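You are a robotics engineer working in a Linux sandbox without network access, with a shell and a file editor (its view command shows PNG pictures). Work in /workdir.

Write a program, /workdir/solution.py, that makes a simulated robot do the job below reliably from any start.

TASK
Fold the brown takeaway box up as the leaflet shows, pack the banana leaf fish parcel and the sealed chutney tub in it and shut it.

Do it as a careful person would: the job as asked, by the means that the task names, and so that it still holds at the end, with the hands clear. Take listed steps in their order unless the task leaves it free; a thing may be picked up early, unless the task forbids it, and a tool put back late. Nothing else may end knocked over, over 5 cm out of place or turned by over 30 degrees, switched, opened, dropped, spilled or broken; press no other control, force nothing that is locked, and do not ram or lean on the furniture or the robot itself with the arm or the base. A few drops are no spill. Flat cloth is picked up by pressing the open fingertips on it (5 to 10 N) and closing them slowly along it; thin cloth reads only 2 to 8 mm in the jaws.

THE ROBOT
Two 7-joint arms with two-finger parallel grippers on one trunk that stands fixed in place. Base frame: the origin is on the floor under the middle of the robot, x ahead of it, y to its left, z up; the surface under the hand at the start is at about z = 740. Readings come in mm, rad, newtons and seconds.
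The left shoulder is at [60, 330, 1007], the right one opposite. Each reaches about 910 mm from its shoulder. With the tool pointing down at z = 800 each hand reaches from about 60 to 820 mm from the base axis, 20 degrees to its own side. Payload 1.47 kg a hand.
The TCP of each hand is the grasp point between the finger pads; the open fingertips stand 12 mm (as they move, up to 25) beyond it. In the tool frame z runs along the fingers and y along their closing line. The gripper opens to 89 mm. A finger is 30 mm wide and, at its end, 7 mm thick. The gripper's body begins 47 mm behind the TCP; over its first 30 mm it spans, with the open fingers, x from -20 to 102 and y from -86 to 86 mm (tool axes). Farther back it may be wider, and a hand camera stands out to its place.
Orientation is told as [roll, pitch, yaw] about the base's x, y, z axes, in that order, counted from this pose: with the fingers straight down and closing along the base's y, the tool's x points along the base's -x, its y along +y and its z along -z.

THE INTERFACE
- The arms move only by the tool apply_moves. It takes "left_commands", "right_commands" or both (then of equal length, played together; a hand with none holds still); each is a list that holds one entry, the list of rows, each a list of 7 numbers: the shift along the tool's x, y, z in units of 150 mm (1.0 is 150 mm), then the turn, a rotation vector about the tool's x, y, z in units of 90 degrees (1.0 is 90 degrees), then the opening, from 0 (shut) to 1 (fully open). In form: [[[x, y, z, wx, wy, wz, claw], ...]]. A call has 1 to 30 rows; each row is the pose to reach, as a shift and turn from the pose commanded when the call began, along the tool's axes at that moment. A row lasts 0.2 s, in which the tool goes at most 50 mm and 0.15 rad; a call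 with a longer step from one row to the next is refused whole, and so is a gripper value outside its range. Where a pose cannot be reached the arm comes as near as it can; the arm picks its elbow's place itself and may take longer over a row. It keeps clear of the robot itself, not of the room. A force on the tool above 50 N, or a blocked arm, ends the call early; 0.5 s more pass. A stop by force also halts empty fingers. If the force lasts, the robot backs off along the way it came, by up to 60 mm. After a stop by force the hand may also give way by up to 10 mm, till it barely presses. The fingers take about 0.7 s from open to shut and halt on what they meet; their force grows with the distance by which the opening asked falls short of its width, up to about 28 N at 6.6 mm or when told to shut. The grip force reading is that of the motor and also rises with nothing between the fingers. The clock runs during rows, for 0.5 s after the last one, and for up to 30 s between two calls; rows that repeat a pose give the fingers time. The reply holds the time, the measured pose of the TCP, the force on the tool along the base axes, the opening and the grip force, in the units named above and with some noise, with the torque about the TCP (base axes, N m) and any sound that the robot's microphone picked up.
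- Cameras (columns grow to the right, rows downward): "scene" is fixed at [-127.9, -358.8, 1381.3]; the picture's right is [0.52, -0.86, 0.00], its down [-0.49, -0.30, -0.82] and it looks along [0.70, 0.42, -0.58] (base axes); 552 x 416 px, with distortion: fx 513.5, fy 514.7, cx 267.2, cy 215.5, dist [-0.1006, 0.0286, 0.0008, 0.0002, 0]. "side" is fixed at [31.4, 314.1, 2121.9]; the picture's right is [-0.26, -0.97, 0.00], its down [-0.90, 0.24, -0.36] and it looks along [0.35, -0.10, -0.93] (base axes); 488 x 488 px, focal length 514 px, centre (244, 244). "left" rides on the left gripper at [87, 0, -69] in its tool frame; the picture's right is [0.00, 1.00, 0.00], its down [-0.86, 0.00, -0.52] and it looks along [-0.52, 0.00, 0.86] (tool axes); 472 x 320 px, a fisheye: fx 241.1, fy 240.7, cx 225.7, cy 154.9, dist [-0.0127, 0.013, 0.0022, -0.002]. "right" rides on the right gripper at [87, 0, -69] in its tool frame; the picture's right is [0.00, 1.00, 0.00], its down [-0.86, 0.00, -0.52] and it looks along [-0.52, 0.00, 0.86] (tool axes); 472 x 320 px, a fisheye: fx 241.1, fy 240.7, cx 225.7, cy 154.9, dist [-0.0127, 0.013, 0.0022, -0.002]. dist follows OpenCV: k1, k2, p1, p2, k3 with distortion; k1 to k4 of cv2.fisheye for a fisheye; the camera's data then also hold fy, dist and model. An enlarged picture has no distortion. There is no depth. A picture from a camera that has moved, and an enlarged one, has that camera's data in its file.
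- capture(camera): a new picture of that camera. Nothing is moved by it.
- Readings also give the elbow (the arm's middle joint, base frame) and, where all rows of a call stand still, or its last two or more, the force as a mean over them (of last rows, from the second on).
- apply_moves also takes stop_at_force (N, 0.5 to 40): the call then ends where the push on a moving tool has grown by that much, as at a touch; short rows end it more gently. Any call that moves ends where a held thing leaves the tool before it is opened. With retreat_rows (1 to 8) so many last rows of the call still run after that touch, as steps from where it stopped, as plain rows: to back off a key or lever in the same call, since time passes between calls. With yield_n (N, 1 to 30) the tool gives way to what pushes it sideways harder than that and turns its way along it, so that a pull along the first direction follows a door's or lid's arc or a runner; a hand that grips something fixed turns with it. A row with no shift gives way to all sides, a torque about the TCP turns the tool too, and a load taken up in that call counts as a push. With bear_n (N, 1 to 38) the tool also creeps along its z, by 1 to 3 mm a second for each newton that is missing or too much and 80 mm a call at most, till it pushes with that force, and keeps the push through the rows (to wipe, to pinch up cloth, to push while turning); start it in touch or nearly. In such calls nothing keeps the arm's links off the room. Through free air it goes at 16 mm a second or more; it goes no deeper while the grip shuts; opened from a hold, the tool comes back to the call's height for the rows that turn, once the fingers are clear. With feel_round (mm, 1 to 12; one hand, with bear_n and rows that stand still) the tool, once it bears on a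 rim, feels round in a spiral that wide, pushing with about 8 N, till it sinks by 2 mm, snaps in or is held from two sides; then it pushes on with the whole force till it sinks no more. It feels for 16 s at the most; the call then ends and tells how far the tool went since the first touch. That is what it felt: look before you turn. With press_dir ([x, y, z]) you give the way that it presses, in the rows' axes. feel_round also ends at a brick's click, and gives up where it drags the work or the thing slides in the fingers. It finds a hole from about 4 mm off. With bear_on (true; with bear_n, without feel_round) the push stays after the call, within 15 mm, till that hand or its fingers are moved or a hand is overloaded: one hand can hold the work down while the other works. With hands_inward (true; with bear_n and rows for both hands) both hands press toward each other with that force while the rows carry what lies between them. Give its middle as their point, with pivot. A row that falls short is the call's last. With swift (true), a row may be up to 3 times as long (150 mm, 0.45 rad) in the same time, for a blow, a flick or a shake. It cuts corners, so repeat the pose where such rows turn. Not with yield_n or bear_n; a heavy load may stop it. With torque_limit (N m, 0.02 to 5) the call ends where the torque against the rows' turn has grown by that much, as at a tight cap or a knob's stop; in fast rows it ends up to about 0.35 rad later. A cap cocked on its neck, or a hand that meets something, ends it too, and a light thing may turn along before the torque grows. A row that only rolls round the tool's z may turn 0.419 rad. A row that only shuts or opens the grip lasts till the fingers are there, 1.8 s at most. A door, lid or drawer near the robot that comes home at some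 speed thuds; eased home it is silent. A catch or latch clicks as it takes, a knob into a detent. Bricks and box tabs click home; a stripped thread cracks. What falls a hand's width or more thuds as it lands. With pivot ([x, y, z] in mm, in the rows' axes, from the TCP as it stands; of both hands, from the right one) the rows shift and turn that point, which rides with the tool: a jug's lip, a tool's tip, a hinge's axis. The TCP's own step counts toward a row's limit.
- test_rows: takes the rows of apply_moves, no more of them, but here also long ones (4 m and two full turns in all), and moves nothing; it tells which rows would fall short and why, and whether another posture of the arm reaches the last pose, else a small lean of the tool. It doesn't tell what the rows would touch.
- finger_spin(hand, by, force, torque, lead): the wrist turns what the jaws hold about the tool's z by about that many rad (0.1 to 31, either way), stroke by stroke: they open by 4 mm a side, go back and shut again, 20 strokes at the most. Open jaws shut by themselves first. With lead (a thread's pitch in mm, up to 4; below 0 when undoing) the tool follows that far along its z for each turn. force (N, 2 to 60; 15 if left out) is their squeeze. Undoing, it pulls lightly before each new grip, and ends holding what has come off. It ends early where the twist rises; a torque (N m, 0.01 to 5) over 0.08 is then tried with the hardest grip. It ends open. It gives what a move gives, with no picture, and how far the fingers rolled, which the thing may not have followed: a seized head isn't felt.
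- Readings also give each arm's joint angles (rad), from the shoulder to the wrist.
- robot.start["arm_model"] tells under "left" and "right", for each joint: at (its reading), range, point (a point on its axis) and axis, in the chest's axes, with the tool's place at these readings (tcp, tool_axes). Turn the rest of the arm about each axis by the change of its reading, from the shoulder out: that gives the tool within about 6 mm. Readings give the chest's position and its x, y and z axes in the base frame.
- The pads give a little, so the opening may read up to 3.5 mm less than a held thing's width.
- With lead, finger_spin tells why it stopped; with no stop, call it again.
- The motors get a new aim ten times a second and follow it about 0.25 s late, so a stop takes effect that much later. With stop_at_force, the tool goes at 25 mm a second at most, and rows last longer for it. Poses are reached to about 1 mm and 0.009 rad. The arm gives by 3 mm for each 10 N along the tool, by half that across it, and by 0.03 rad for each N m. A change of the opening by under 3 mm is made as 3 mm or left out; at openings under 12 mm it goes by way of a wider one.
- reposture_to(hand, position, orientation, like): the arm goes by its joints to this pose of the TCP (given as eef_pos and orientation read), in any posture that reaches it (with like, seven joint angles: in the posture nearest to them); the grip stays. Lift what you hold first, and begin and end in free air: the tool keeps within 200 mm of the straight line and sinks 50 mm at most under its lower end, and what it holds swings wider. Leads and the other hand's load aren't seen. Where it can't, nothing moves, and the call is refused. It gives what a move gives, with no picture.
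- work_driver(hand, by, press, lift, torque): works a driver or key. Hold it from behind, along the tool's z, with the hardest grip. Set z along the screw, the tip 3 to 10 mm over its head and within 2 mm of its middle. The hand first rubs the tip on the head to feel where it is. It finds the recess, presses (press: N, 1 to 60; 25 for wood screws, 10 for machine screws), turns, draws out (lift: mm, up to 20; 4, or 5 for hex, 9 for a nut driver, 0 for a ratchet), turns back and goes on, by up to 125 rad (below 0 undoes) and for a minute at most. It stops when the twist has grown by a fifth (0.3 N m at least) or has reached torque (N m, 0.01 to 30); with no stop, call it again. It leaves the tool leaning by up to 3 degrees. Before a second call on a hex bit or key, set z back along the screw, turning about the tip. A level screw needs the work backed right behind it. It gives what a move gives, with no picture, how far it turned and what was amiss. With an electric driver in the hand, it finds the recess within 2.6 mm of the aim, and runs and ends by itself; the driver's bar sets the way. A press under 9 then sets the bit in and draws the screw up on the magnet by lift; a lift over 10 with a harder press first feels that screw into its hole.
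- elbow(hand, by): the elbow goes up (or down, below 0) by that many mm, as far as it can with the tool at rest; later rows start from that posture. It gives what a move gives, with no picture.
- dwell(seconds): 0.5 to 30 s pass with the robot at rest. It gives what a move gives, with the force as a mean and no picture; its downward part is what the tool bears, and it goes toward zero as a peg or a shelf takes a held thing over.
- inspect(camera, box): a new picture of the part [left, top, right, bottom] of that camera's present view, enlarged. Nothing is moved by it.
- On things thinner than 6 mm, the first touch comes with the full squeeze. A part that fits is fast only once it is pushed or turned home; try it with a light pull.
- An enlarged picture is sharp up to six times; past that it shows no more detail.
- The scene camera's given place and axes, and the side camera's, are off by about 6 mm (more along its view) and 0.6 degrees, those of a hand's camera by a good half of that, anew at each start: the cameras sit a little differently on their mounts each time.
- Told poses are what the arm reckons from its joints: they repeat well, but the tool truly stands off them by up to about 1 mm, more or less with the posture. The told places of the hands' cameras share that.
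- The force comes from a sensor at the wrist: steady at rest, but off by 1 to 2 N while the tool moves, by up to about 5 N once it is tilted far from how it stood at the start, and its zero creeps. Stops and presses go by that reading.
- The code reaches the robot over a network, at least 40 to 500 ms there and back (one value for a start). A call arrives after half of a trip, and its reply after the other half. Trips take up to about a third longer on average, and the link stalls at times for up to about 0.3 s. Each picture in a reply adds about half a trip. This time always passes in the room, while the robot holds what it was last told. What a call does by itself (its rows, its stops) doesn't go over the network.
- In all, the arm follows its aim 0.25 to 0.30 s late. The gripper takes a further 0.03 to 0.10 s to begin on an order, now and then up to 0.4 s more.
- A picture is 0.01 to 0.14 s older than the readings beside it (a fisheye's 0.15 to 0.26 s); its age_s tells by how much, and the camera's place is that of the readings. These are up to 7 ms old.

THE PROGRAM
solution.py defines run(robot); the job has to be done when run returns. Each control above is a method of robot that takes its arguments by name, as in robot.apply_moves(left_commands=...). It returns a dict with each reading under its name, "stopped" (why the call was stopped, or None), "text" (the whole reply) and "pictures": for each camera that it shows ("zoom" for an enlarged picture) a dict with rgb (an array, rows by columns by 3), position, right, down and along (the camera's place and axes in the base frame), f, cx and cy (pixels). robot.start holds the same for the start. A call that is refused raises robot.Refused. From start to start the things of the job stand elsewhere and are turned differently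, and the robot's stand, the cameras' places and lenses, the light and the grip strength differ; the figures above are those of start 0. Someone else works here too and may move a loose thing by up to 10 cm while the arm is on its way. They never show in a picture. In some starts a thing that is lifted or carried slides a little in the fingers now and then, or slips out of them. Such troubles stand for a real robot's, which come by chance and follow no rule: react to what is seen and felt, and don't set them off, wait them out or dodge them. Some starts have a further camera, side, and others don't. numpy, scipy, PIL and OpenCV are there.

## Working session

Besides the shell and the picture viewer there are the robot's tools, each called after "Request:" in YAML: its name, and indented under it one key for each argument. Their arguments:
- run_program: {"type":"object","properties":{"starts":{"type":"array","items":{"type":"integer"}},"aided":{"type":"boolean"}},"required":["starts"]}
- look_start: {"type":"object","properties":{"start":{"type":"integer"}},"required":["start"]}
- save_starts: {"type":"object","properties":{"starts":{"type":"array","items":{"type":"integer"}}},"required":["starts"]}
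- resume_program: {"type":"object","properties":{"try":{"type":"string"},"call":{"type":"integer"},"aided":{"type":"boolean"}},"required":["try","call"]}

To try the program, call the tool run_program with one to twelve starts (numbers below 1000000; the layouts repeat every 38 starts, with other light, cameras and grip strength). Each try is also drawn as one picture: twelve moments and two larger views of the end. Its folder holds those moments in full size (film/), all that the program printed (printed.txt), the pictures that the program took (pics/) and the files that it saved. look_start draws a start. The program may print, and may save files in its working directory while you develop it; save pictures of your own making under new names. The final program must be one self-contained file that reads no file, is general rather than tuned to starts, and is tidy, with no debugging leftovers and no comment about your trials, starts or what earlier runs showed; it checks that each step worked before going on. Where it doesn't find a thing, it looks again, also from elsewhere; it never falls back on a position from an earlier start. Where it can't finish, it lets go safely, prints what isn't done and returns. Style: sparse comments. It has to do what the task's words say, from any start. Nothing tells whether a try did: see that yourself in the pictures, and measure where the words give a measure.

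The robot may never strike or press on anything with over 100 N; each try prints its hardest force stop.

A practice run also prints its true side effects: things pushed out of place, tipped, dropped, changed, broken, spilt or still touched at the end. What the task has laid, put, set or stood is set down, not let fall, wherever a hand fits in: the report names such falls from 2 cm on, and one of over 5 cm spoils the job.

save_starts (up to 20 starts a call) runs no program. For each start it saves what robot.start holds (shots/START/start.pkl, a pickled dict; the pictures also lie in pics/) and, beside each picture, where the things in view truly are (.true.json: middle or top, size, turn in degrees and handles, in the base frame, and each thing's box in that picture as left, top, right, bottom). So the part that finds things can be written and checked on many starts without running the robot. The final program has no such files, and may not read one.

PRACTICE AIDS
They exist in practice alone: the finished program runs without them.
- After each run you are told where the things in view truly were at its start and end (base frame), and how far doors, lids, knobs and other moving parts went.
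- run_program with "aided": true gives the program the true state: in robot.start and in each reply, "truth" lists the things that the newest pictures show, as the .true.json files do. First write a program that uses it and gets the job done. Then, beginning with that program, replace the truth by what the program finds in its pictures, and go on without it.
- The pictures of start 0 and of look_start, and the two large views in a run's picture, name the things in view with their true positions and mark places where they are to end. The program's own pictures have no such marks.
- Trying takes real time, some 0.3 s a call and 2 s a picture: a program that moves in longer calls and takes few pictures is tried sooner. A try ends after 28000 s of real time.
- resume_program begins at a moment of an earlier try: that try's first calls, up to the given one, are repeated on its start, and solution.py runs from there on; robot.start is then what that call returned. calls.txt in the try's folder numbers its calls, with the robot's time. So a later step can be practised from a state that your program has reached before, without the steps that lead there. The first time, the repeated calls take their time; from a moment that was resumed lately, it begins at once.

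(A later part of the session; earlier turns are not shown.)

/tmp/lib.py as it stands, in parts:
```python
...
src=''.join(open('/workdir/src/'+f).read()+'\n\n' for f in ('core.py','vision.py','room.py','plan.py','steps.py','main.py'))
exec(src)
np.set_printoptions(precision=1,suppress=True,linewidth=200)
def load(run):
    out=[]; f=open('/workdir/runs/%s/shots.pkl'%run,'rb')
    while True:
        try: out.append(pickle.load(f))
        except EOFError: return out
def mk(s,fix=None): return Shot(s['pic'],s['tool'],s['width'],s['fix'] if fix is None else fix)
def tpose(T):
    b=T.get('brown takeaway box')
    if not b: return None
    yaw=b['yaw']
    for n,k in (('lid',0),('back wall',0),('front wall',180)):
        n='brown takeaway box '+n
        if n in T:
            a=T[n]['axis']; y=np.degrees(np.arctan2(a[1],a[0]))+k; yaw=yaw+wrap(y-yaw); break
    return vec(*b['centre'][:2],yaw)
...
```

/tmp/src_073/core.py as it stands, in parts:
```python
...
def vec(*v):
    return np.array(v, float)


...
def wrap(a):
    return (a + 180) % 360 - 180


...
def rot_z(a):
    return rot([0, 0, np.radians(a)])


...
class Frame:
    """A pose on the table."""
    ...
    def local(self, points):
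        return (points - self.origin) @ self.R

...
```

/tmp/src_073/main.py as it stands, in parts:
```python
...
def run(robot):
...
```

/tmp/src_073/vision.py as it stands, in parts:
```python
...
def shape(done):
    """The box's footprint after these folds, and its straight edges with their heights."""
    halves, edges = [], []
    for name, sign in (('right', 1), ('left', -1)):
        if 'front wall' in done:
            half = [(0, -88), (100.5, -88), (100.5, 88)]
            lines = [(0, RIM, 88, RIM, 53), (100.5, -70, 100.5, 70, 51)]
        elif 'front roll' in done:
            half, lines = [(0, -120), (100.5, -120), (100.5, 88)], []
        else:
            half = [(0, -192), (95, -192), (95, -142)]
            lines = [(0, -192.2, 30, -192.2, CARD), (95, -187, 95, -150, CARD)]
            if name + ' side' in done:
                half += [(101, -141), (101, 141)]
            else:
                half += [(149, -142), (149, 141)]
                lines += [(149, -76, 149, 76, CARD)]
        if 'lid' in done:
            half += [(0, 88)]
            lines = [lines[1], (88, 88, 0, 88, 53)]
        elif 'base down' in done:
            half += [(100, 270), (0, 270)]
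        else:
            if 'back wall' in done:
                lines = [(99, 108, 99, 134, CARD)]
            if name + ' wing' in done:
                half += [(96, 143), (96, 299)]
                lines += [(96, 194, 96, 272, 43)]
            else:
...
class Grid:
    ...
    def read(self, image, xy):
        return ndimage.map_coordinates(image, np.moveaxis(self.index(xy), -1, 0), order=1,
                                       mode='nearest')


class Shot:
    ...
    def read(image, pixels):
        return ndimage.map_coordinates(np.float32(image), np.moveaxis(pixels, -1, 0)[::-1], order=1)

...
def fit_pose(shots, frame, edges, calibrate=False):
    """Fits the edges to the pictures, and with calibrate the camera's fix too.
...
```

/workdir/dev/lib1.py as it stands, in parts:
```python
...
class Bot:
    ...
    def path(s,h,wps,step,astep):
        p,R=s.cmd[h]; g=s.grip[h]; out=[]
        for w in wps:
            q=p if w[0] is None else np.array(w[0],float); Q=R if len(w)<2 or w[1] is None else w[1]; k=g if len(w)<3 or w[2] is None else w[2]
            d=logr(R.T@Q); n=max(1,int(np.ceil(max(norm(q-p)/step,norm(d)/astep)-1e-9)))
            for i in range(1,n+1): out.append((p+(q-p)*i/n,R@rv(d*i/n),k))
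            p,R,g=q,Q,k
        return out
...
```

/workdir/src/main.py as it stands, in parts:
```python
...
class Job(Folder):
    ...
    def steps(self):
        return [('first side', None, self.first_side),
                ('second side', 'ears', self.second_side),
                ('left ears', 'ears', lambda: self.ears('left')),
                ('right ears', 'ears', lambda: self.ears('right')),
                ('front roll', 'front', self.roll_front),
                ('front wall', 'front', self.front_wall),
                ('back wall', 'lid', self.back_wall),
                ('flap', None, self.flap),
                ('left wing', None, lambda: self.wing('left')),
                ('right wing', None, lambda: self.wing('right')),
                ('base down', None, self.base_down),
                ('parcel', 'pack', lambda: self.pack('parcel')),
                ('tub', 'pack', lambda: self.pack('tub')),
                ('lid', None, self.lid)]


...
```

View /tmp/a.png

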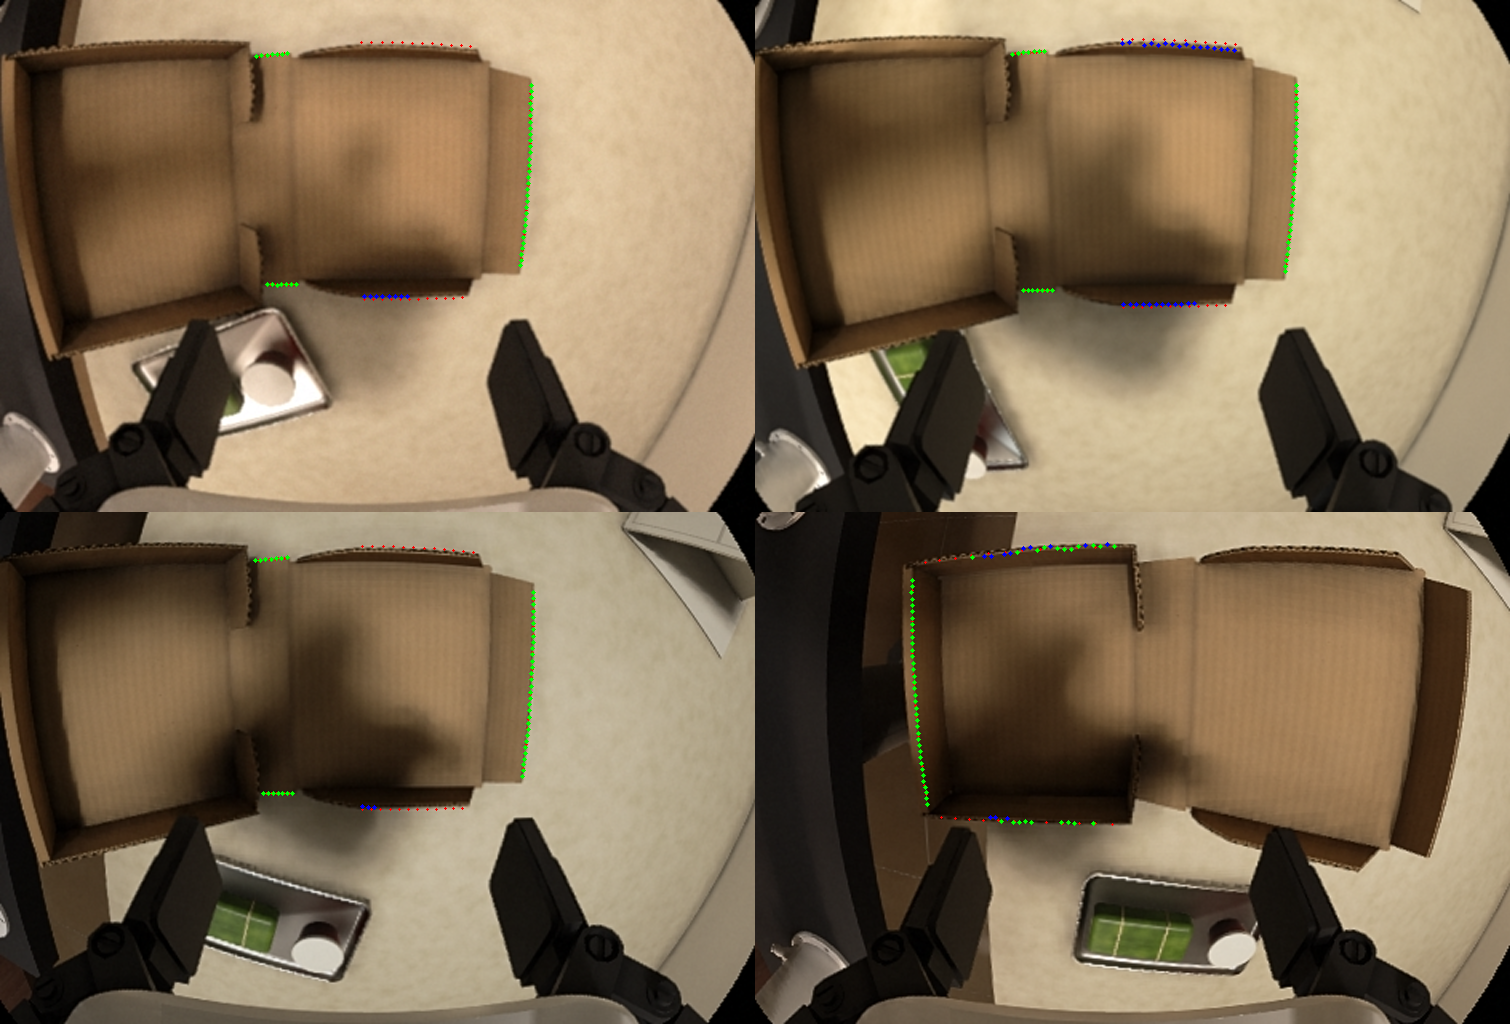

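```bash
cd /workdir; cat > /tmp/v10.py <<'E'
import sys
_src=open('/tmp/lib.py').read().replace("exec(src)","src=src.replace('(step < 0.7)','(step < TOP)').replace('(96, 194, 96, 272, 43)','(WX, WY, WX, 272, 43)'); exec(src)")
exec(_src)
import glob
from multiprocessing import Pool
VAR=eval(sys.argv[1])
def stage(d):
    for k in ('lid','base down','right wing','left wing','flap','back wall','front wall','front roll'):
        if k in d: return k
    return 'early'
def one(run):
    global TOP,WX,WY
    out=[]
    for i,s in enumerate(load(run)):
        if s['hand']!='left' or not s['where'].startswith('look') or s['box'] is None: continue
        T=s['T']; t=tpose(T); k=stage(s['done'])
        if run[:3]<'070' and k not in ('early','front roll','front wall','lid'): continue
        if k in ('right wing','left wing','flap','back wall') and t is not None:
            l=T.get('brown takeaway box lid')
            t=vec(*(vec(*l['centre'][:2])-218*rot_z(t[2])[:2,1]),t[2]) if l else None
        sh=mk(s); row=[]
        for TOP,WX,WY in VAR:
            f,sup=fit_pose([sh],Frame(*s['box']),shape(s['done'])[1])
            e=[np.nan]*3 if t is None else [*Frame(*t).local(f.origin)[:2],wrap(f.yaw-t[2])]
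            row.append([sup,*e])
        out.append((k,run,i,row))
    return out
runs=[r.split('/')[-1] for r in sorted(glob.glob('/workdir/runs/0[67]*_*')) if os.path.exists(r+'/shots.pkl') and r.split('/')[-1][:3]>='062' and r.split('/')[-1][:3] not in ('070','071')]
with Pool(4) as p: R=sum(p.map(one,runs),[])
pickle.dump(R,open('/tmp/R.pkl','wb'))
for k in ('early','front roll','front wall','back wall','flap','left wing','right wing','base down','lid'):
    A=np.array([r[3] for r in R if r[0]==k]); print(k,len(A))
    for v,var in enumerate(VAR):
        print('  ',var,'sup',np.sort(A[:,v,0])[:4].round(),np.median(A[:,v,0]).round(),'mean',np.nanmean(A[:,v,1:],0),'max',np.nanmax(np.abs(A[:,v,1:]),0))
E
time python3 /tmp/v10.py "[(0.7,96,194),(1.0,96,194),(1.0,94,190),(1.0,93,190),(1.0,92,190)]"
```

```text
early 373
   (0.7, 96, 194) sup [28. 29. 30. 31.] 47.0 mean [-0.1  1.5  0.1] max [2.3 5.4 0.5]
   (1.0, 96, 194) sup [28. 29. 30. 31.] 47.0 mean [-0.1  1.5  0.1] max [2.3 5.4 0.5]
   (1.0, 94, 190) sup [28. 29. 30. 31.] 47.0 mean [-0.1  1.5  0.1] max [2.3 5.4 0.5]
   (1.0, 93, 190) sup [28. 29. 30. 31.] 47.0 mean [-0.1  1.5  0.1] max [2.3 5.4 0.5]
   (1.0, 92, 190) sup [28. 29. 30. 31.] 47.0 mean [-0.1  1.5  0.1] max [2.3 5.4 0.5]
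front roll 65
   (0.7, 96, 194) sup [26. 28. 29. 33.] 35.0 mean [-0.4  1.5 -0. ] max [3.  4.5 0.8]
   (1.0, 96, 194) sup [26. 28. 29. 33.] 35.0 mean [-0.4  1.5 -0. ] max [3.  4.5 0.8]
   (1.0, 94, 190) sup [26. 28. 29. 33.] 35.0 mean [-0.4  1.5 -0. ] max [3.  4.5 0.8]
   (1.0, 93, 190) sup [26. 28. 29. 33.] 35.0 mean [-0.4  1.5 -0. ] max [3.  4.5 0.8]
   (1.0, 92, 190) sup [26. 28. 29. 33.] 35.0 mean [-0.4  1.5 -0. ] max [3.  4.5 0.8]
front wall 127
   (0.7, 96, 194) sup [45. 51. 53. 54.] 74.0 mean [0.4 0.8 0.2] max [2.7 2.5 0.9]
   (1.0, 96, 194) sup [52. 57. 57. 57.] 77.0 mean [0.4 0.8 0.2] max [2.8 2.5 0.9]
   (1.0, 94, 190) sup [52. 57. 57. 57.] 77.0 mean [0.4 0.8 0.2] max [2.8 2.5 0.9]
   (1.0, 93, 190) sup [52. 57. 57. 57.] 77.0 mean [0.4 0.8 0.2] max [2.8 2.5 0.9]
   (1.0, 92, 190) sup [52. 57. 57. 57.] 77.0 mean [0.4 0.8 0.2] max [2.8 2.5 0.9]
back wall 24
   (0.7, 96, 194) sup [40. 45. 45. 45.] 47.0 mean [ 0.3  1.  -0.1] max [1.9 3.3 0.4]
   (1.0, 96, 194) sup [42. 45. 45. 45.] 47.0 mean [ 0.2  1.  -0.1] max [1.9 3.3 0.4]
   (1.0, 94, 190) sup [42. 45. 45. 45.] 47.0 mean [ 0.2  1.  -0.1] max [1.9 3.3 0.4]
   (1.0, 93, 190) sup [42. 45. 45. 45.] 47.0 mean [ 0.2  1.  -0.1] max [1.9 3.3 0.4]
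   (1.0, 92, 190) sup [42. 45. 45. 45.] 47.0 mean [ 0.2  1.  -0.1] max [1.9 3.3 0.4]
flap 24
   (0.7, 96, 194) sup [32. 33. 33. 33.] 33.0 mean [ 0.2  1.1 -0.2] max [2.3 3.1 0.7]
   (1.0, 96, 194) sup [33. 33. 33. 33.] 33.0 mean [ 0.2  1.1 -0.2] max [2.3 3.1 0.7]
   (1.0, 94, 190) sup [33. 33. 33. 33.] 33.0 mean [ 0.2  1.1 -0.2] max [2.3 3.1 0.7]
   (1.0, 93, 190) sup [33. 33. 33. 33.] 33.0 mean [ 0.2  1.1 -0.2] max [2.3 3.1 0.7]
   (1.0, 92, 190) sup [33. 33. 33. 33.] 33.0 mean [ 0.2  1.1 -0.2] max [2.3 3.1 0.7]
left wing 25
   (0.7, 96, 194) sup [30. 30. 30. 31.] 31.0 mean [-0.2  1.1 -0.3] max [2.8 3.  0.8]
   (1.0, 96, 194) sup [30. 31. 31. 31.] 31.0 mean [-0.3  1.2 -0.3] max [2.8 3.  0.8]
   (1.0, 94, 190) sup [31. 31. 31. 31.] 38.0 mean [-0.3  1.2 -0.4] max [2.9 3.  0.8]
   (1.0, 93, 190) sup [31. 31. 34. 36.] 38.0 mean [-0.3  1.2 -0.3] max [3.  3.  1.1]
   (1.0, 92, 190) sup [31. 32. 33. 38.] 38.0 mean [-0.1  1.1 -0.2] max [2.8 3.  1. ]
right wing 28
   (0.7, 96, 194) sup [14. 14. 14. 14.] 22.0 mean [ 0.1  1.1 -0. ] max [3.2 3.3 1.5]
   (1.0, 96, 194) sup [21. 23. 24. 24.] 29.0 mean [ 0.1  1.1 -0. ] max [3.2 3.2 1.7]
   (1.0, 94, 190) sup [23. 24. 24. 26.] 31.0 mean [ 0.   1.  -0.1] max [2.1 3.2 1.1]
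   (1.0, 93, 190) sup [24. 27. 31. 32.] 32.0 mean [ 0.1  1.  -0.1] max [2.5 3.2 1.2]
   (1.0, 92, 190) sup [18. 30. 30. 32.] 32.0 mean [ 0.2  1.  -0. ] max [2.9 3.2 1. ]
base down 94
   (0.7, 96, 194) sup [16. 19. 20. 22.] 38.0 mean [ 0.2  0.2 -0.1] max [2.5 1.7 0.6]
   (1.0, 96, 194) sup [22. 27. 29. 29.] 38.0 mean [ 0.2  0.2 -0.1] max [2.4 1.7 0.5]
   (1.0, 94, 190) sup [22. 27. 29. 29.] 38.0 mean [ 0.2  0.2 -0.1] max [2.4 1.7 0.5]
   (1.0, 93, 190) sup [22. 27. 29. 29.] 38.0 mean [ 0.2  0.2 -0.1] max [2.4 1.7 0.5]
   (1.0, 92, 190) sup [22. 27. 29. 29.] 38.0 mean [ 0.2  0.2 -0.1] max [2.4 1.7 0.5]
lid 60
   (0.7, 96, 194) sup [26. 30. 31. 32.] 36.0 mean [0.5 2.4 0. ] max [2.5 4.  0.4]
   (1.0, 96, 194) sup [26. 30. 31. 32.] 36.0 mean [0.5 2.4 0. ] max [2.5 4.  0.4]
   (1.0, 94, 190) sup [26. 30. 31. 32.] 36.0 mean [0.5 2.4 0. ] max [2.5 4.  0.4]
   (1.0, 93, 190) sup [26. 30. 31. 32.] 36.0 mean [0.5 2.4 0. ] max [2.5 4.  0.4]
   (1.0, 92, 190) sup [26. 30. 31. 32.] 36.0 mean [0.5 2.4 0. ] max [2.5 4.  0.4]
real	0m27.886s
user	0m53.757s
sys	0m1.237s
```

```bash
cd /workdir; ls; ls src; cat src/mk.sh; grep -n "step < 0.7\|96, 194, 96, 272, 43" src/vision.py; wc -l src/*.py; cat src/x_drop.py; cat src/x_log.py
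```

```text
__pycache__
dev
geo.py
mont.py
pics
runs
shots
solution.py
src
start0
build.sh
core.py
lg.sh
local.pkl
main.py
maps.pkl
mk.sh
plan.py
room.py
steps.py
tv.py
vision.py
x_drop.py
x_items.py
x_log.py
x_survey.py
x_t.py
#!/bin/bash
cd /workdir/src; ./build.sh core.py vision.py room.py plan.py steps.py main.py "$@"; cd /tmp; python3 -c "exec(open('/workdir/solution.py').read())"
32:                lines += [(96, 194, 96, 272, 43)]
180:                              (step > 0.16) & (step < 0.7) & (gain > -0.4))
  265 src/core.py
  148 src/main.py
  112 src/plan.py
   41 src/room.py
  457 src/steps.py
   22 src/tv.py
  289 src/vision.py
   20 src/x_drop.py
   16 src/x_items.py
  120 src/x_log.py
   14 src/x_survey.py
   10 src/x_t.py
 1514 total


_move1=Rig.move; _D={}
def _move(self,hand,wps,**k):
    j=_J['job']; name=j.load
    if name and name not in _D and hand=='right':
        seed=int(abs(self.robot.start['left_eef_pos'][0]*10)+abs(self.robot.start['right_eef_pos'][1]*10))
        phase=(seed if name=='tub' else seed//6)%6
        n=_J[name]=_J.get(name,-1)+1
        want={0:0,1:1,2:1,3:2,4:3,5:3}[phase]
        if n==want:
            _D[name]=1
            part={0:len(wps),1:2,2:4,3:len(wps),4:3,5:len(wps)}[phase]
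            _move1(self,hand,wps[:part],**k); w=self.aim[hand][2]
            L('  DROP',name,phase,j.at('right'))
            _move1(self,hand,[self.raised(hand,0,v) for v in (62,62,62,w,w,w)])
            raise Failed('injected slip')
    return _move1(self,hand,wps,**k)
Rig.move=_move
MAXFAIL=7


import pickle as _pk, sys as _sys, os as _os, re as _re
np.set_printoptions(precision=1,suppress=True,linewidth=200)
_LOG=open('log.txt','w'); _SHOTS=[]; _J={}; _T={}
def L(*a): print(*a,file=_LOG,flush=True)
def _angles(T):
    return ' '.join(sorted('%s=%d'%(''.join(w[0] for w in n.replace('brown takeaway box ','').split()).upper(),t['now']) for n,t in T.items() if abs(t.get('now',0))>=1))
def _tpose(T):
    b=T.get('brown takeaway box')
    if not b: return None
    yaw=b['yaw']
    for n,k in (('lid',0),('back wall',0),('front wall',180)):
        n='brown takeaway box '+n
        if n in T:
            a=T[n]['axis']; y=np.degrees(np.arctan2(a[1],a[0]))+k; yaw=yaw+wrap(y-yaw); break
    return vec(*b['centre'][:2],yaw)
def _where():
    f=_sys._getframe(2); out=[]
    while f and len(out)<2:
        n=f.f_code.co_name
        if n not in ('move','move_both','_go','play','travel','go','wait','_play','_wait','<lambda>','_shot','_match'): out.append('%s:%d'%(n,f.f_lineno))
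        f=f.f_back
    return '<'.join(out)
def _state(hands):
    j=_J['job']; r=j.rig
    if j.box is None: return ''
    return ' '.join('%s%s F%s w%.1f g%.0f'%(h[0].upper(),j.at(h),j.force(h),r.width(h),r.last[h+'_grip_force']) for h in SIDE if h in hands or h==j.holder)
def _extra(r):
    return [l for l in r['text'].split('\n') if l and not _re.match(r'(left|right)_|time|chest|(left|right) joints allow|stops so far|head pan',l) and 'changed by as much' not in l]
_note0=Rig.note
def _note(self,r):
    _note0(self,r); _J['n']=_J.get('n',0)+1; e=_extra(r)
    if e: L('    !!',e,*([r['left_joint angles'],r['right_joint angles']] if 'out of reach' in r['text'] else []))
Rig.note=_note
def _el(r):
    o=[]
    for h in SIDE:
        d=r.aim[h][0][:2]-shoulder(h); d/=norm(d); q=r.last[h+'_joint angles']
        o.append('%.0f(%.1f,%.1f)'%((r.last[h+'_elbow'][:2]-shoulder(h))@vec(-d[1],d[0])*SIDE[h],q[2],q[6]))
    return 'el '+' '.join(o)
_le0=Rig.posture
def _le(self,h,g):
    a=_el(self)
    try: _le0(self,h,g)
    except Exception as e: L('  posture refused',e); raise
    L('  %.0f'%self.last['time'],'posture',h,a,'->',_el(self))
Rig.posture=_le
_go0=Bench.go
def _go(self,**g):
    _go0(self,**g)
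    if HOVER and 'left' in g and g['left'][0][2]<TABLE+160: self.shot('left')
Bench.go=_go
HOVER=False
def _wrapfind(name,key):
    f0=THINGS[name].find
    def f(shots,grid):
        r=f0(shots,grid); t=next((s['T'][key] for s in _SHOTS[::-1] if key in s['T']),None)
        L('  find',name,'#%d'%(len(_SHOTS)-1),len(shots),r and r.pose,'err',t and r and (r.pose[:2]-t['centre'][:2],round(float(wrap(2*(r.yaw-t['yaw']))/2))),t and t['centre'])
        if HELP and len(shots)>1 and t and (not r or norm(r.pose[:2]-t['centre'][:2])>15): L('  HELPED'); return Frame(*t['centre'][:2],t['yaw'])
        return r
    c0=THINGS[name].close
    def c(shot,p):
        r=c0(shot,p); t=next((s['T'][key] for s in _SHOTS[::-1] if key in s['T']),None)
        L('  close',name,'#%d'%(len(_SHOTS)-1),r and r.pose,'err',t and r and (r.pose[:2]-t['centre'][:2]),t and t['centre']); return r
    THINGS[name]=THINGS[name]._replace(find=f,close=c)
_wrapfind('parcel','banana leaf fish parcel'); _wrapfind('tub','sealed chutney tub')
HELP=False
_play0=Rig.play
def _play(self,paths,*a,**k):
    try: return _play0(self,paths,*a,**k)
    finally:
        w=_where()
        go=_sys._getframe(2).f_code.co_name=='go'
        if not(go and len(next(iter(paths.values())))>2): L('  %.0f'%self.last['time'],w,'' if w.startswith(('look','survey')) else _state(paths),_el(self) if go else '')
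Rig.play=_play
_lv0=Rig.level
def _lv(self,h): _lv0(self,h); L('  BIAS',h,self.bias[h][2].round(1))
Rig.level=_lv
_wait0=Rig.wait
def _wait(self,s): _wait0(self,s); L('  %.0f'%self.last['time'],'wait',_state(SIDE))
Rig.wait=_wait
def _shot(self,hand):
    c=self.robot.capture(camera=hand); T={t['name']:t for t in c.get('truth') or []}; _T.clear(); _T.update(T); p=c['pictures'][hand]
    tool=self.rig.pose(hand); tool=(tool[0]+self.rig.bias[hand],tool[1])
    _SHOTS.append(dict(hand=hand,pic=p,tool=tool,width=self.rig.width(hand),fix=self.fix[hand].copy(),T=T,done=set(self.done),box=self.box and self.box.pose,where=_where(),t=self.rig.last['time']))
    _pk.dump(_SHOTS[-1],open('shots.pkl','ab'))
    return Shot(p,tool,self.rig.width(hand),self.fix[hand])
Bench.shot=_shot
_fit0=fit_pose
def fit_pose(shots,frame,edges,calibrate=False):
    f,s=_fit0(shots,frame,edges,calibrate); t=_tpose(_T)
    L('  fit #%d'%(len(_SHOTS)-1),f.pose,'sup %.0f'%s,'moved',f.pose-frame.pose,'err',None if t is None else f.pose-t,_angles(_T),shots[0].fix if calibrate else '')
    return f,s
_init0=Bench.__init__
def _init(self,robot): _init0(self,robot); _J['job']=self
Bench.__init__=_init
_att0=Job.attempt
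def _att(self,name,*a):
    L('==',name,'t=%.1f'%self.rig.last['time'])
    if self.box: _pk.dump(dict(name=name,t=self.rig.last['time'],box=self.box.pose,done=set(self.done),fix=self.fix,clicks=self.rig.clicks,aim=dict(self.rig.aim),bias=self.rig.bias,start={k:self.robot.start.get(k) for k in ('arm_model','chest position')}),open('states.pkl','ab'))
    return _att0(self,name,*a)
Job.attempt=_att
_back0=Job.back_off
def _back(self):
    L('  FAILED',_sys.exc_info()[1]); _J['fails']=_J.get('fails',0)+1
    if _J['fails']>MAXFAIL: raise SystemError('dev stop')
    _back0(self)
Job.back_off=_back
_bp0=best_path
def best_path(room,frame,fp,goal,grips):
    g,p=_bp0(room,frame,fp,goal,grips); L('  carry',goal,g,'edge',room.edge,'outline %.0f hand %.0f'%(outline_slack(room,p,fp).min(),hand_slack(room,p,*g).min())); return g,p
_room0=Room.__init__
def _room(self,*a): _room0(self,*a); _pk.dump((self.edge,np.float16(self.any),np.float16(self.tall)),open('room.pkl','wb'))
Room.__init__=_room
MAXFAIL=2
_run0=run
def run(robot):
    try: _run0(robot)
    except SystemError: pass
```

```bash
cd /workdir; cat src/core.py src/vision.py
```

```text
"""Folds the takeaway box, packs the parcel and the tub, and shuts it.

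Box frame: origin under the middle of the base, X to the right, Y toward the lid.
Lengths are in mm, angles in degrees. A hand's heading is 0 with its camera toward -Y.
"""
from collections import namedtuple
from contextlib import suppress
from functools import partial
from itertools import product

import cv2
import numpy as np
from scipy import ndimage
from scipy.optimize import least_squares
from scipy.spatial.transform import Rotation

norm, interp = np.linalg.norm, np.interp

TABLE = 740.0
DOWN = np.diag([-1.0, 1.0, -1.0])
SIDE = {'left': 1, 'right': -1}
OTHER = {'left': 'right', 'right': 'left'}
JAWS = 88.8
JOINT_GIVE = np.array([0.61, 1.07, 1.46, 1.09, 3.57, 2.0, 0.0]) * 1e-6
TOOL_GIVE = np.diag([0.25, 0.25, 0.296])


class Failed(Exception):
    pass


class OutOfReach(Failed):
    pass


def vec(*v):
    return np.array(v, float)


def sin(a):
    return np.sin(np.radians(a))


def cos(a):
    return np.cos(np.radians(a))


def bearing(v):
    return np.degrees(np.arctan2(v[..., 1], v[..., 0]))


def wrap(a):
    return (a + 180) % 360 - 180


def rot(v):
    return Rotation.from_rotvec(v).as_matrix()


def rot_z(a):
    return rot([0, 0, np.radians(a)])


def rotvec(R):
    return Rotation.from_matrix(R).as_rotvec()


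def shoulder(hand):
    return vec(60, 330 * SIDE[hand])


def tip_length(width):
    """How far the fingertips stand beyond the TCP at this opening."""
    return np.sqrt(55 ** 2 - (35.465 - (JAWS - width) / 2) ** 2) - 30.04


def wrist_angle(hand, xy, yaw):
    """Roll of a downward tool from where its camera faces the shoulder; it can't pass 0."""
    return (yaw - bearing(xy - shoulder(hand))) % 360


class Frame:
    """A pose on the table."""

    def __init__(self, x, y, yaw):
        self.pose = vec(x, y, yaw)
        self.origin, self.yaw, self.R = vec(x, y, TABLE), yaw, rot_z(yaw)

    def world(self, points):
        return self.origin + np.asarray(points, float) @ self.R.T

    def local(self, points):
        return (points - self.origin) @ self.R

    def tip(self, x, y, z, heading, width=0, tilt=0, lean=0):
        """The waypoint that puts the middle of the fingertips at this point."""
        R = self.R @ rot(np.radians((tilt, lean, 0))) @ rot_z(90 + heading) @ DOWN
        return self.world((x, y, z)) - R[:, 2] * tip_length(width), R, width


class Arm:
    def __init__(self, model, chest):
        self.q0 = np.array(model['at'])
        self.points = np.array(model['point']) + chest
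        self.axes = np.array(model['axis']) / norm(model['axis'], axis=1)[:, None]
        self.p = np.array(model['tcp']) + chest
        self.R = Rotation.from_matrix(np.array(model['tool_axes']).T).as_matrix()

    def forward(self, q):
        R, t, points, axes = np.eye(3), np.zeros(3), [], []
        for point, axis, angle in zip(self.points, self.axes, q - self.q0):
            points.append(R @ point + t)
            axes.append(R @ axis)
            Q = rot(axes[-1] * angle)
            R, t = Q @ R, Q @ (t - points[-1]) + points[-1]
        p = R @ self.p + t
        return p, R @ self.R, np.hstack([np.cross(axes, p - points), axes]).T

    def inverse(self, p, R, q):
        """Joint angles with the elbow up and a little outward, clear of the other arm."""
        free = [0, 1, 3, 4, 5, 6]
        for _ in range(80):
            q[2] = np.clip(q[1] / 2, 0, 0.35)
            p1, R1, J = self.forward(q)
            error = np.r_[(p - p1) / 300, rotvec(R @ R1.T)]
            J = J[:, free] / vec(300, 300, 300, 1, 1, 1)[:, None]
            step = np.linalg.solve(J.T @ J + 1e-3 * np.eye(6), J.T @ error)
            q[free] += step / max(1, np.abs(step).max() / 0.3)
        q[6] = np.radians(wrap(np.degrees(q[6])))
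        return q


class Rig:
    """Plays waypoints (position, rotation, opening) and keeps the latest readings."""

    def __init__(self, robot):
        self.robot, self.last, self.aim, self.clicks = robot, robot.start, {}, 0
        chest = np.array(robot.start['chest position'])
        self.arms = {h: Arm(robot.start['arm_model'][h], chest) for h in SIDE}
        self.bias = {h: np.zeros(3) for h in SIDE}
        for hand in SIDE:
            self.aim[hand] = (*self.pose(hand), min(JAWS, self.width(hand)))

    def note(self, reply):
        self.last = reply
        self.clicks += reply['text'].count('click')

    def pose(self, hand):
        R = Rotation.from_euler('xyz', self.last[hand + '_orientation']).as_matrix()
        return self.last[hand + '_eef_pos'] - self.bias[hand], R @ DOWN

    def force(self, hand):
        return np.array(self.last[hand + '_ft_force'])

    def width(self, hand):
        return self.last[hand + '_width']

    def fingertip(self, hand):
        p, R = self.pose(hand)
        return p + R[:, 2] * tip_length(self.width(hand))

    def give(self, hand):
        """Deflection of the fingertip per newton on it."""
        _, R, J = self.arms[hand].forward(np.array(self.last[hand + '_joint angles']))
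        J = J[:3] + np.cross(J[3:].T, R[:, 2] * tip_length(0)).T
        return (J * JOINT_GIVE) @ J.T + R @ TOOL_GIVE @ R.T

    def sync(self, hand):
        p, R = self.pose(hand)
        if norm(self.force(hand)) > 4:
            p = p - self.give(hand) @ self.force(hand)
        self.aim[hand] = (p, R, self.aim[hand][2])

    def level(self, hand):
        """Takes the fingertip's present height as the table's."""
        (p, R, width), error = self.aim[hand], vec(0, 0, self.fingertip(hand)[2] - TABLE)
        self.bias[hand] += error
        self.aim[hand] = (p - error, R, width)

    def wait(self, seconds):
        self.note(self.robot.dwell(seconds=seconds))

    def rows(self, paths, step, turn):
        """Cuts paths of equal length into rows, so that the hands reach waypoints together."""
        rows, now = [], [self.aim[hand] for hand in paths]
        for goal in zip(*paths.values()):
            legs = [(p, q - p, R, rotvec(R.T @ Q), width)
                    for (p, R, _), (q, Q, width) in zip(now, goal)]
            n = int(max(max(norm(d) / step, norm(w) / turn) for _, d, _, w, _ in legs) - 1e-9) + 1
            rows += [[(p + d * k, R @ rot(w * k), width) for p, d, R, w, width in legs]
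                     for k in np.arange(1, n + 1) / n]
            now = goal
        return rows

    def play(self, paths, step=40, turn=0.14, **options):
        """Moves the hands together; returns why the robot stopped, if it did."""
        rows = self.rows(paths, step, turn)
        for i in range(0, len(rows), 30):
            commands = {}
            for hand, part in zip(paths, zip(*rows[i:i + 30])):
                p, R, _ = self.aim[hand]
                commands[hand + '_commands'] = [[
                    np.r_[R.T @ (q - p) / 150, rotvec(R.T @ Q) / (np.pi / 2), w / JAWS].tolist()
                    for q, Q, w in part]]
                self.aim[hand] = part[-1]
            self.note(self.robot.apply_moves(**commands, **options))
            short = 'out of reach' in self.last['text']
            for hand in SIDE:
                astray = norm(self.aim[hand][0] - self.pose(hand)[0]) > 2.5
                if self.last['stopped'] or (short and hand in paths) or (
                        astray and norm(self.force(hand)) < 2):
                    self.sync(hand)
            if short:
                raise OutOfReach('an arm could not follow its path')
            if self.last['stopped']:
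                return self.last['stopped']
        return None

    def move(self, hand, waypoints, **options):
        self.move_both({hand: waypoints}, **options)

    def move_both(self, paths, **options):
        stopped = self.play(paths, **options)
        if stopped:
            raise Failed(stopped)

    def raised(self, hand, by, width=None):
        p, R, now = self.aim[hand]
        return p + vec(0, 0, by), R, now if width is None else width

    def route(self, hand, goal, clear=0):
        """Waypoints up, across and down to the goal, rolling the way the wrist allows."""
        p, R, width = self.aim[hand]
        q, Q, end_width = goal
        a, b = (wrist_angle(hand, s[:2], bearing((S @ DOWN)[:, 0])) for s, S in ((p, R), (q, Q)))
        path = []
        for k in np.linspace(0, 1, 5):
            x, y, z = p + (q - p) * k
            out = vec(x, y) - shoulder(hand)
            wrist = norm(out - 250 * {0: R, 1: Q}.get(k, DOWN)[:2, 2])
            ceiling = TABLE + interp(wrist, [500, 610, 660, 700, 730], [450, 320, 220, 120, 30])
            z = max(z, min(ceiling, max(p[2], q[2], TABLE + clear + tip_length(0))))
            upright = rot_z(a + (b - a) * k + bearing(out)) @ DOWN
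            path.append((vec(x, y, z), {0: R, 1: Q}.get(k, upright), end_width if k else width))
        return path + [goal, goal]

    def travel(self, hand, goal):
        self.move(hand, self.route(hand, goal), step=48)

    def elbow_out(self, hand):
        """How far the elbow stands outside the line from the shoulder to the hand."""
        x, y = self.aim[hand][0][:2] - shoulder(hand)
        elbow = self.last[hand + '_elbow'][:2] - shoulder(hand)
        return SIDE[hand] * elbow @ (-y, x) / np.hypot(x, y)

    def posture(self, hand, goal):
        p, R, _ = goal
        swing = -SIDE[hand] * np.radians(bearing(p[:2] - shoulder(hand)))
        like = self.arms[hand].inverse(p, R, vec(swing, 0.2, 0, 2, 0, 0.8, 0))
        self.note(self.robot.reposture_to(
            hand=hand, position=p.tolist(), like=like.tolist(),
            orientation=Rotation.from_matrix(R @ DOWN).as_euler('xyz').tolist()))
        self.sync(hand)


CARD = 2.9
RIM = -79.6


def shape(done):
    """The box's footprint after these folds, and its straight edges with their heights."""
    halves, edges = [], []
    for name, sign in (('right', 1), ('left', -1)):
        if 'front wall' in done:
            half = [(0, -88), (100.5, -88), (100.5, 88)]
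            lines = [(0, RIM, 88, RIM, 53), (100.5, -70, 100.5, 70, 51)]
        elif 'front roll' in done:
            half, lines = [(0, -120), (100.5, -120), (100.5, 88)], []
        else:
            half = [(0, -192), (95, -192), (95, -142)]
            lines = [(0, -192.2, 30, -192.2, CARD), (95, -187, 95, -150, CARD)]
            if name + ' side' in done:
                half += [(101, -141), (101, 141)]
            else:
                half += [(149, -142), (149, 141)]
                lines += [(149, -76, 149, 76, CARD)]
        if 'lid' in done:
            half += [(0, 88)]
            lines = [lines[1], (88, 88, 0, 88, 53)]
        elif 'base down' in done:
            half += [(100, 270), (0, 270)]
        else:
            if 'back wall' in done:
                lines = [(99, 108, 99, 134, CARD)]
            if name + ' wing' in done:
                half += [(96, 143), (96, 299)]
                lines += [(96, 194, 96, 272, 43)]
            else:
                half += [(95, 143), (110, 151), (127, 173), (136, 189), (136, 277), (94, 293)]
                lines += [(136, 194, 136, 272, CARD), (131, 279, 100, 291, CARD)]
            if 'flap' in done:
                half += [(85, 322), (0, 322)]
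                lines += [(72, 322, 0, 322, 37)]
            else:
                half += [(89, 300), (78, 342), (0, 342)]
                lines += [(87.3, 305, 79, 337, CARD), (72, 341.8, 0, 341.8, CARD)]
        halves.append(vec(*half)[::sign] * (sign, 1))
        edges += [(*(vec(sign * a, b, 0), vec(sign * c, d, 0))[::sign], z)
                  for a, b, c, d, z in lines]
    return np.vstack(halves), edges


class Grid:
    """A raster of the table top."""

    def __init__(self, cell, x=(100, 1100), y=(-650, 700)):
        self.cell, self.corner = cell, vec(x[0], y[0])
        self.x, self.y = np.meshgrid(np.arange(*x, cell), np.arange(*y, cell), indexing='ij')

    def points(self, height=0):
        return np.dstack([self.x, self.y, np.full(self.x.shape, TABLE + height)])

    def index(self, xy):
        return (np.asarray(xy)[..., :2] - self.corner) / self.cell

    def fill(self, polygon):
        mask = np.zeros(self.x.shape, np.uint8)
        cv2.fillPoly(mask, [np.int32(self.index(polygon)[:, ::-1] * 16)], 1, shift=4)
        return mask > 0

    def distance(self, mask):
        """Signed distance to the mask, below zero inside it."""
        return self.cell * (ndimage.distance_transform_edt(~mask)
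                            - ndimage.distance_transform_edt(mask))

    def read(self, image, xy):
        return ndimage.map_coordinates(image, np.moveaxis(self.index(xy), -1, 0), order=1,
                                       mode='nearest')


class Shot:
    """A hand camera's picture. fix is the camera's shift and turn on its mount."""

    def __init__(self, picture, tool, width, fix):
        self.camera, self.fix = picture, fix
        self.position = np.array(picture['position'])
        self.axes = np.array([picture[k] for k in ('right', 'down', 'along')]).T
        smooth = cv2.GaussianBlur(picture['rgb'].astype(np.float32), (0, 0), 0.7)
        red, green, blue = np.moveaxis(np.log(smooth + 4), 2, 0)
        self.clear = self.unhidden(tool, width)
        light, warmth = (red + green + blue) / 3, red - blue
        # Colours are logarithms, counted from the table top: the most of what is bright and pale.
        table = self.clear & (light > np.percentile(light[self.clear], 90) - 0.35)
        table &= warmth < np.percentile(warmth[table], 20) + 0.17
        self.light, self.warmth, self.green = (
            c - np.median(c[table]) for c in (light, warmth, green - red))

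    def unhidden(self, tool, width):
        mask = np.zeros(self.camera['rgb'].shape[:2], np.uint8)
        end = tip_length(width)
        blocks = [((-17, 17), (width / 2 - 2, width / 2 + 14), (end - 46, end + 1)),
                  ((-14, 14), (width / 4 + 8, width / 2 + 26), (-60, end - 40)),
                  ((-22, 22), (-55, 55), (-66, -46))]
        for block in blocks:
            cloud = np.stack(np.meshgrid(*(np.linspace(*r, 5) for r in block)), -1).reshape(-1, 3)
            for side in (-1, 1):
                pixels = self.project(tool[0] + (cloud * (1, side, 1)) @ tool[1].T)
                cv2.fillConvexPoly(mask, cv2.convexHull(np.int32(pixels)), 1)
        v, u = np.indices(mask.shape)
        c = self.camera
        return (mask == 0) & (np.hypot(u - c['cx'], v - c['cy']) < c['f'])

    def project(self, points, fix=None):
        c, fix = self.camera, self.fix if fix is None else fix
        d = ((points - self.position) @ self.axes - fix[:3]) @ rot(np.radians(fix[3:]))
        across = norm(d[..., :2], axis=-1) + 1e-9
        t = np.minimum(np.arctan2(across, d[..., 2]), 1.4)
        t = t * np.polyval([*c['dist'][::-1], 1], t * t)
        return d[..., :2] * (t / across)[..., None] * (c['f'], c['fy']) + (c['cx'], c['cy'])

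    @staticmethod
    def read(image, pixels):
        return ndimage.map_coordinates(np.float32(image), np.moveaxis(pixels, -1, 0)[::-1], order=1)

    def plan(self, grid, height=0):
        """The picture laid on a level plane: where it shows that, then light, warmth and green."""
        pixels = self.project(grid.points(height))
        seen = self.read(self.clear, pixels) > 0.99
        return seen, *(self.read(c, pixels) for c in (self.light, self.warmth, self.green))


def rough_pose(shots, footprint):
    """Slides the footprint over what is card brown; returns the best frame."""
    grid = Grid(8)
    brown = count = 0
    for shot in shots:
        seen, light, warmth, _ = shot.plan(grid)
        card = (warmth > 0.18) & (warmth < 0.7)
        seen &= light > -0.9
        brown, count = brown + seen * np.where(card, 1.0, -1.0), count + seen
    brown = np.float32(brown / np.maximum(count, 1))
    patch, best = Grid(8, (-400, 401), (-400, 401)), (-np.inf, None)
    for yaw in range(-180, 180, 4):
        inside = patch.fill(footprint @ rot_z(yaw)[:2, :2].T)
        kernel = np.float32(2.0 * inside - ndimage.binary_dilation(inside, iterations=4))
        score = cv2.filter2D(brown, -1, kernel, borderType=cv2.BORDER_CONSTANT)
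        score /= np.abs(kernel).sum()
        i = np.unravel_index(score.argmax(), score.shape)
        if score[i] > best[0]:
            best = score[i], Frame(grid.x[i], grid.y[i], yaw)
    return best[1]


def edge_matches(shot, frame, edges, reach):
    """For points on the edges, where the picture goes over from card to table.

    The front wall may overhang the table, so it is found by its top against its dim inner face.
    """
    points, along = [], []
    for a, b, z in edges:
        d = (b - a) / norm(b - a)
        outside = a[1] != RIM and (frame.local(shot.position) - a) @ (d[1], -d[0], 0) > 0
        run = np.linspace(a, b, int(norm(b - a) / 5) + 2) + (0, 0, 0 if outside else z)
        points += list(run)
        along += [d] * len(run)
    points, along = np.array(points), np.array(along)
    pixels = shot.project(frame.world(points))
    tangent = shot.project(frame.world(points + along)) - pixels
    normal = tangent[:, ::-1] * (-1, 1) / norm(tangent, axis=1)[:, None]
    offsets = np.arange(-reach - 4, reach + 4.1, 0.5)
    line = pixels[:, None] + offsets[:, None] * normal[:, None]
    warmth, light = shot.read(shot.warmth, line), shot.read(shot.light, line)
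    rim = points[:, 1] == RIM
    fall = -ndimage.gaussian_filter1d(np.where(rim[:, None], -light, warmth), 2, axis=1, order=1)
    card = ndimage.minimum_filter1d(warmth, 9, axis=1) > 0.15
    fall[rim] *= card[rim]
    i, k = np.arange(len(line)), fall[:, 8:-8].argmax(axis=1) + 8
    before, peak, after = (fall[i, k + j] for j in (-1, 0, 1))
    shift = np.clip((after - before) / np.maximum(4 * peak - 2 * (before + after), 1e-6), -1, 1)
    found = pixels + (offsets[k] + shift / 2)[:, None] * normal
    step = warmth[i, k - 7] - warmth[i, k + 7]
    visible = shot.read(shot.clear, line).min(axis=1) > 0.99
    gain = light[i, k + 6] - light[i, k - 6]
    good = visible & np.where(rim, card[i, k] & (gain > 0.1),
                              (step > 0.16) & (step < 0.7) & (gain > -0.4))
    return points[good], found[good], normal[good], along[good, :2]


def fit_pose(shots, frame, edges, calibrate=False):
    """Fits the edges to the pictures, and with calibrate the camera's fix too.

    Returns the frame and the number of edge points that pin its weakest direction.
    """
    x = np.r_[frame.pose, shots[0].fix][:9 if calibrate else 3]
    for reach in (16, 8, 4, 3):
        matches = [edge_matches(s, Frame(*x[:3]), edges, reach) for s in shots]
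        ways = np.vstack([m[3] for m in matches])
        if len(ways) < 20:
            return frame, 0

        def misses(x):
            pose, fix = Frame(*x[:3]), x[3:] if calibrate else None
            return np.concatenate([((s.project(pose.world(p), fix) - found) * n).sum(axis=1)
                                   for s, (p, found, n, _) in zip(shots, matches)])

        x = least_squares(lambda x: np.r_[misses(x), x[3:6] / 4, x[6:] / 0.4], x,
                          loss='cauchy', f_scale=reach / 4).x
        if calibrate:
            for shot in shots:
                shot.fix = x[3:]
    ways = ways[np.abs(misses(x)) < 1.2]
    return Frame(*x[:3]), np.linalg.eigvalsh(ways.T @ ways)[0]


def leaf_green(light, warmth, green):
    return (2 * green + warmth > interp(light, [-2.6, -1.5], [0.8, 0.2])) & (green > 0.04)


def find_parcel(shots, grid):
    """A frame on the green block with X along its width, or None."""
    for shot in shots:
        seen, *colours = shot.plan(grid, 28)
        leaf = ndimage.binary_opening(seen & leaf_green(*colours))
        leaf = grid.distance(grid.distance(leaf) < 7) < -7
        labels, count = ndimage.label(ndimage.binary_opening(leaf, iterations=3))
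        if not count:
            continue
        leaf = labels == np.bincount(labels[labels > 0]).argmax()
        centre, size, angle = cv2.minAreaRect(np.float32(np.c_[grid.x[leaf], grid.y[leaf]]))
        if not (80 < max(size) < 140 and 30 < min(size) < 80):
            continue
        angle += 90 * (size[0] > size[1])
        # Seen aslant, the sides and their mirror image widen the block toward the camera.
        centre = vec(*centre)
        for way, extra in ((angle, min(size) - 52), (angle + 90, max(size) - 100)):
            way = vec(cos(way), sin(way))
            slant = np.clip((centre - shot.position[:2]) @ way / 50, -1, 1)
            centre += way * slant * max(extra, 0) / 2
        return Frame(*centre, angle)
    return None


def roundness(shot, grid):
    """How much each spot looks like the middle of the tub's plain, pale, round lid."""
    seen, light, warmth, green = shot.plan(grid, 33)
    gx, gy = (ndimage.gaussian_filter([light, 2 * green], (0, 1, 1), order=order) / grid.cell
              for order in ((0, 1, 0), (0, 0, 1)))
    xx, yy, xy = ((a * b).sum(axis=0) for a, b in ((gx, gx), (gy, gy), (gx, gy)))
    scale = seen / (xx + yy + 0.006 ** 2)
    patch = Grid(grid.cell, (-32, 33), (-32, 33))
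    radius = np.hypot(patch.x, patch.y) + 1e-6
    nx, ny = patch.x / radius, patch.y / radius
    ring, disc = np.exp(-((radius - 25.5) / 2) ** 2), radius < 17

    def mean(image, weight, factor=1):
        return cv2.filter2D(np.float32(image), -1, np.float32(weight * factor / weight.sum()),
                            borderType=cv2.BORDER_CONSTANT)

    score = (mean(xx * scale, ring, nx * nx - ny * ny / 2) + mean(xy * scale, ring, 3 * nx * ny)
             + mean(yy * scale, ring, ny * ny - nx * nx / 2))
    pale = (warmth < 0.28) & (light > -1.3) & ~leaf_green(light, warmth, green)
    return score * mean(seen & pale & (xx + yy < 0.04 ** 2), disc) ** 2


def roundest(shots, grid):
    """A frame on the roundest spot, and its score. Of several pictures, two have to agree."""
    scores = [roundness(shot, grid) for shot in shots]
    if len(scores) > 1:
        scores = np.sort([ndimage.maximum_filter(score, 5) for score in scores], axis=0)[-2:]
    score = ndimage.gaussian_filter(np.mean(scores, axis=0), 0.5)
    i = np.unravel_index(score.argmax(), score.shape)
    return Frame(grid.x[i], grid.y[i], 0), score[i]


def find_tub(shots, grid):
    frame, score = roundest(shots, grid)
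    return frame if score > (0.63 if len(shots) > 1 else 0.78) else None


def around(point, reach):
    return Grid(2, *((v - reach, v + reach) for v in point[:2]))


def close_parcel(shot, point):
    return find_parcel([shot], around(point, 100))


def close_tub(shot, point):
    """In the hand's shadow the lid is faint, so the red wall has to show under it as well."""
    frame, score = roundest([shot], around(point, 46))
    facing = bearing(shot.position - frame.origin) + np.arange(-30, 31, 15)
    wall = frame.world([(22 * cos(a), 22 * sin(a), z) for a in facing for z in (4, 9, 14, 19)])
    red = -np.median(shot.read(shot.green, shot.project(wall)))
    return frame if score > 0.3 and red > 0.18 else None
```

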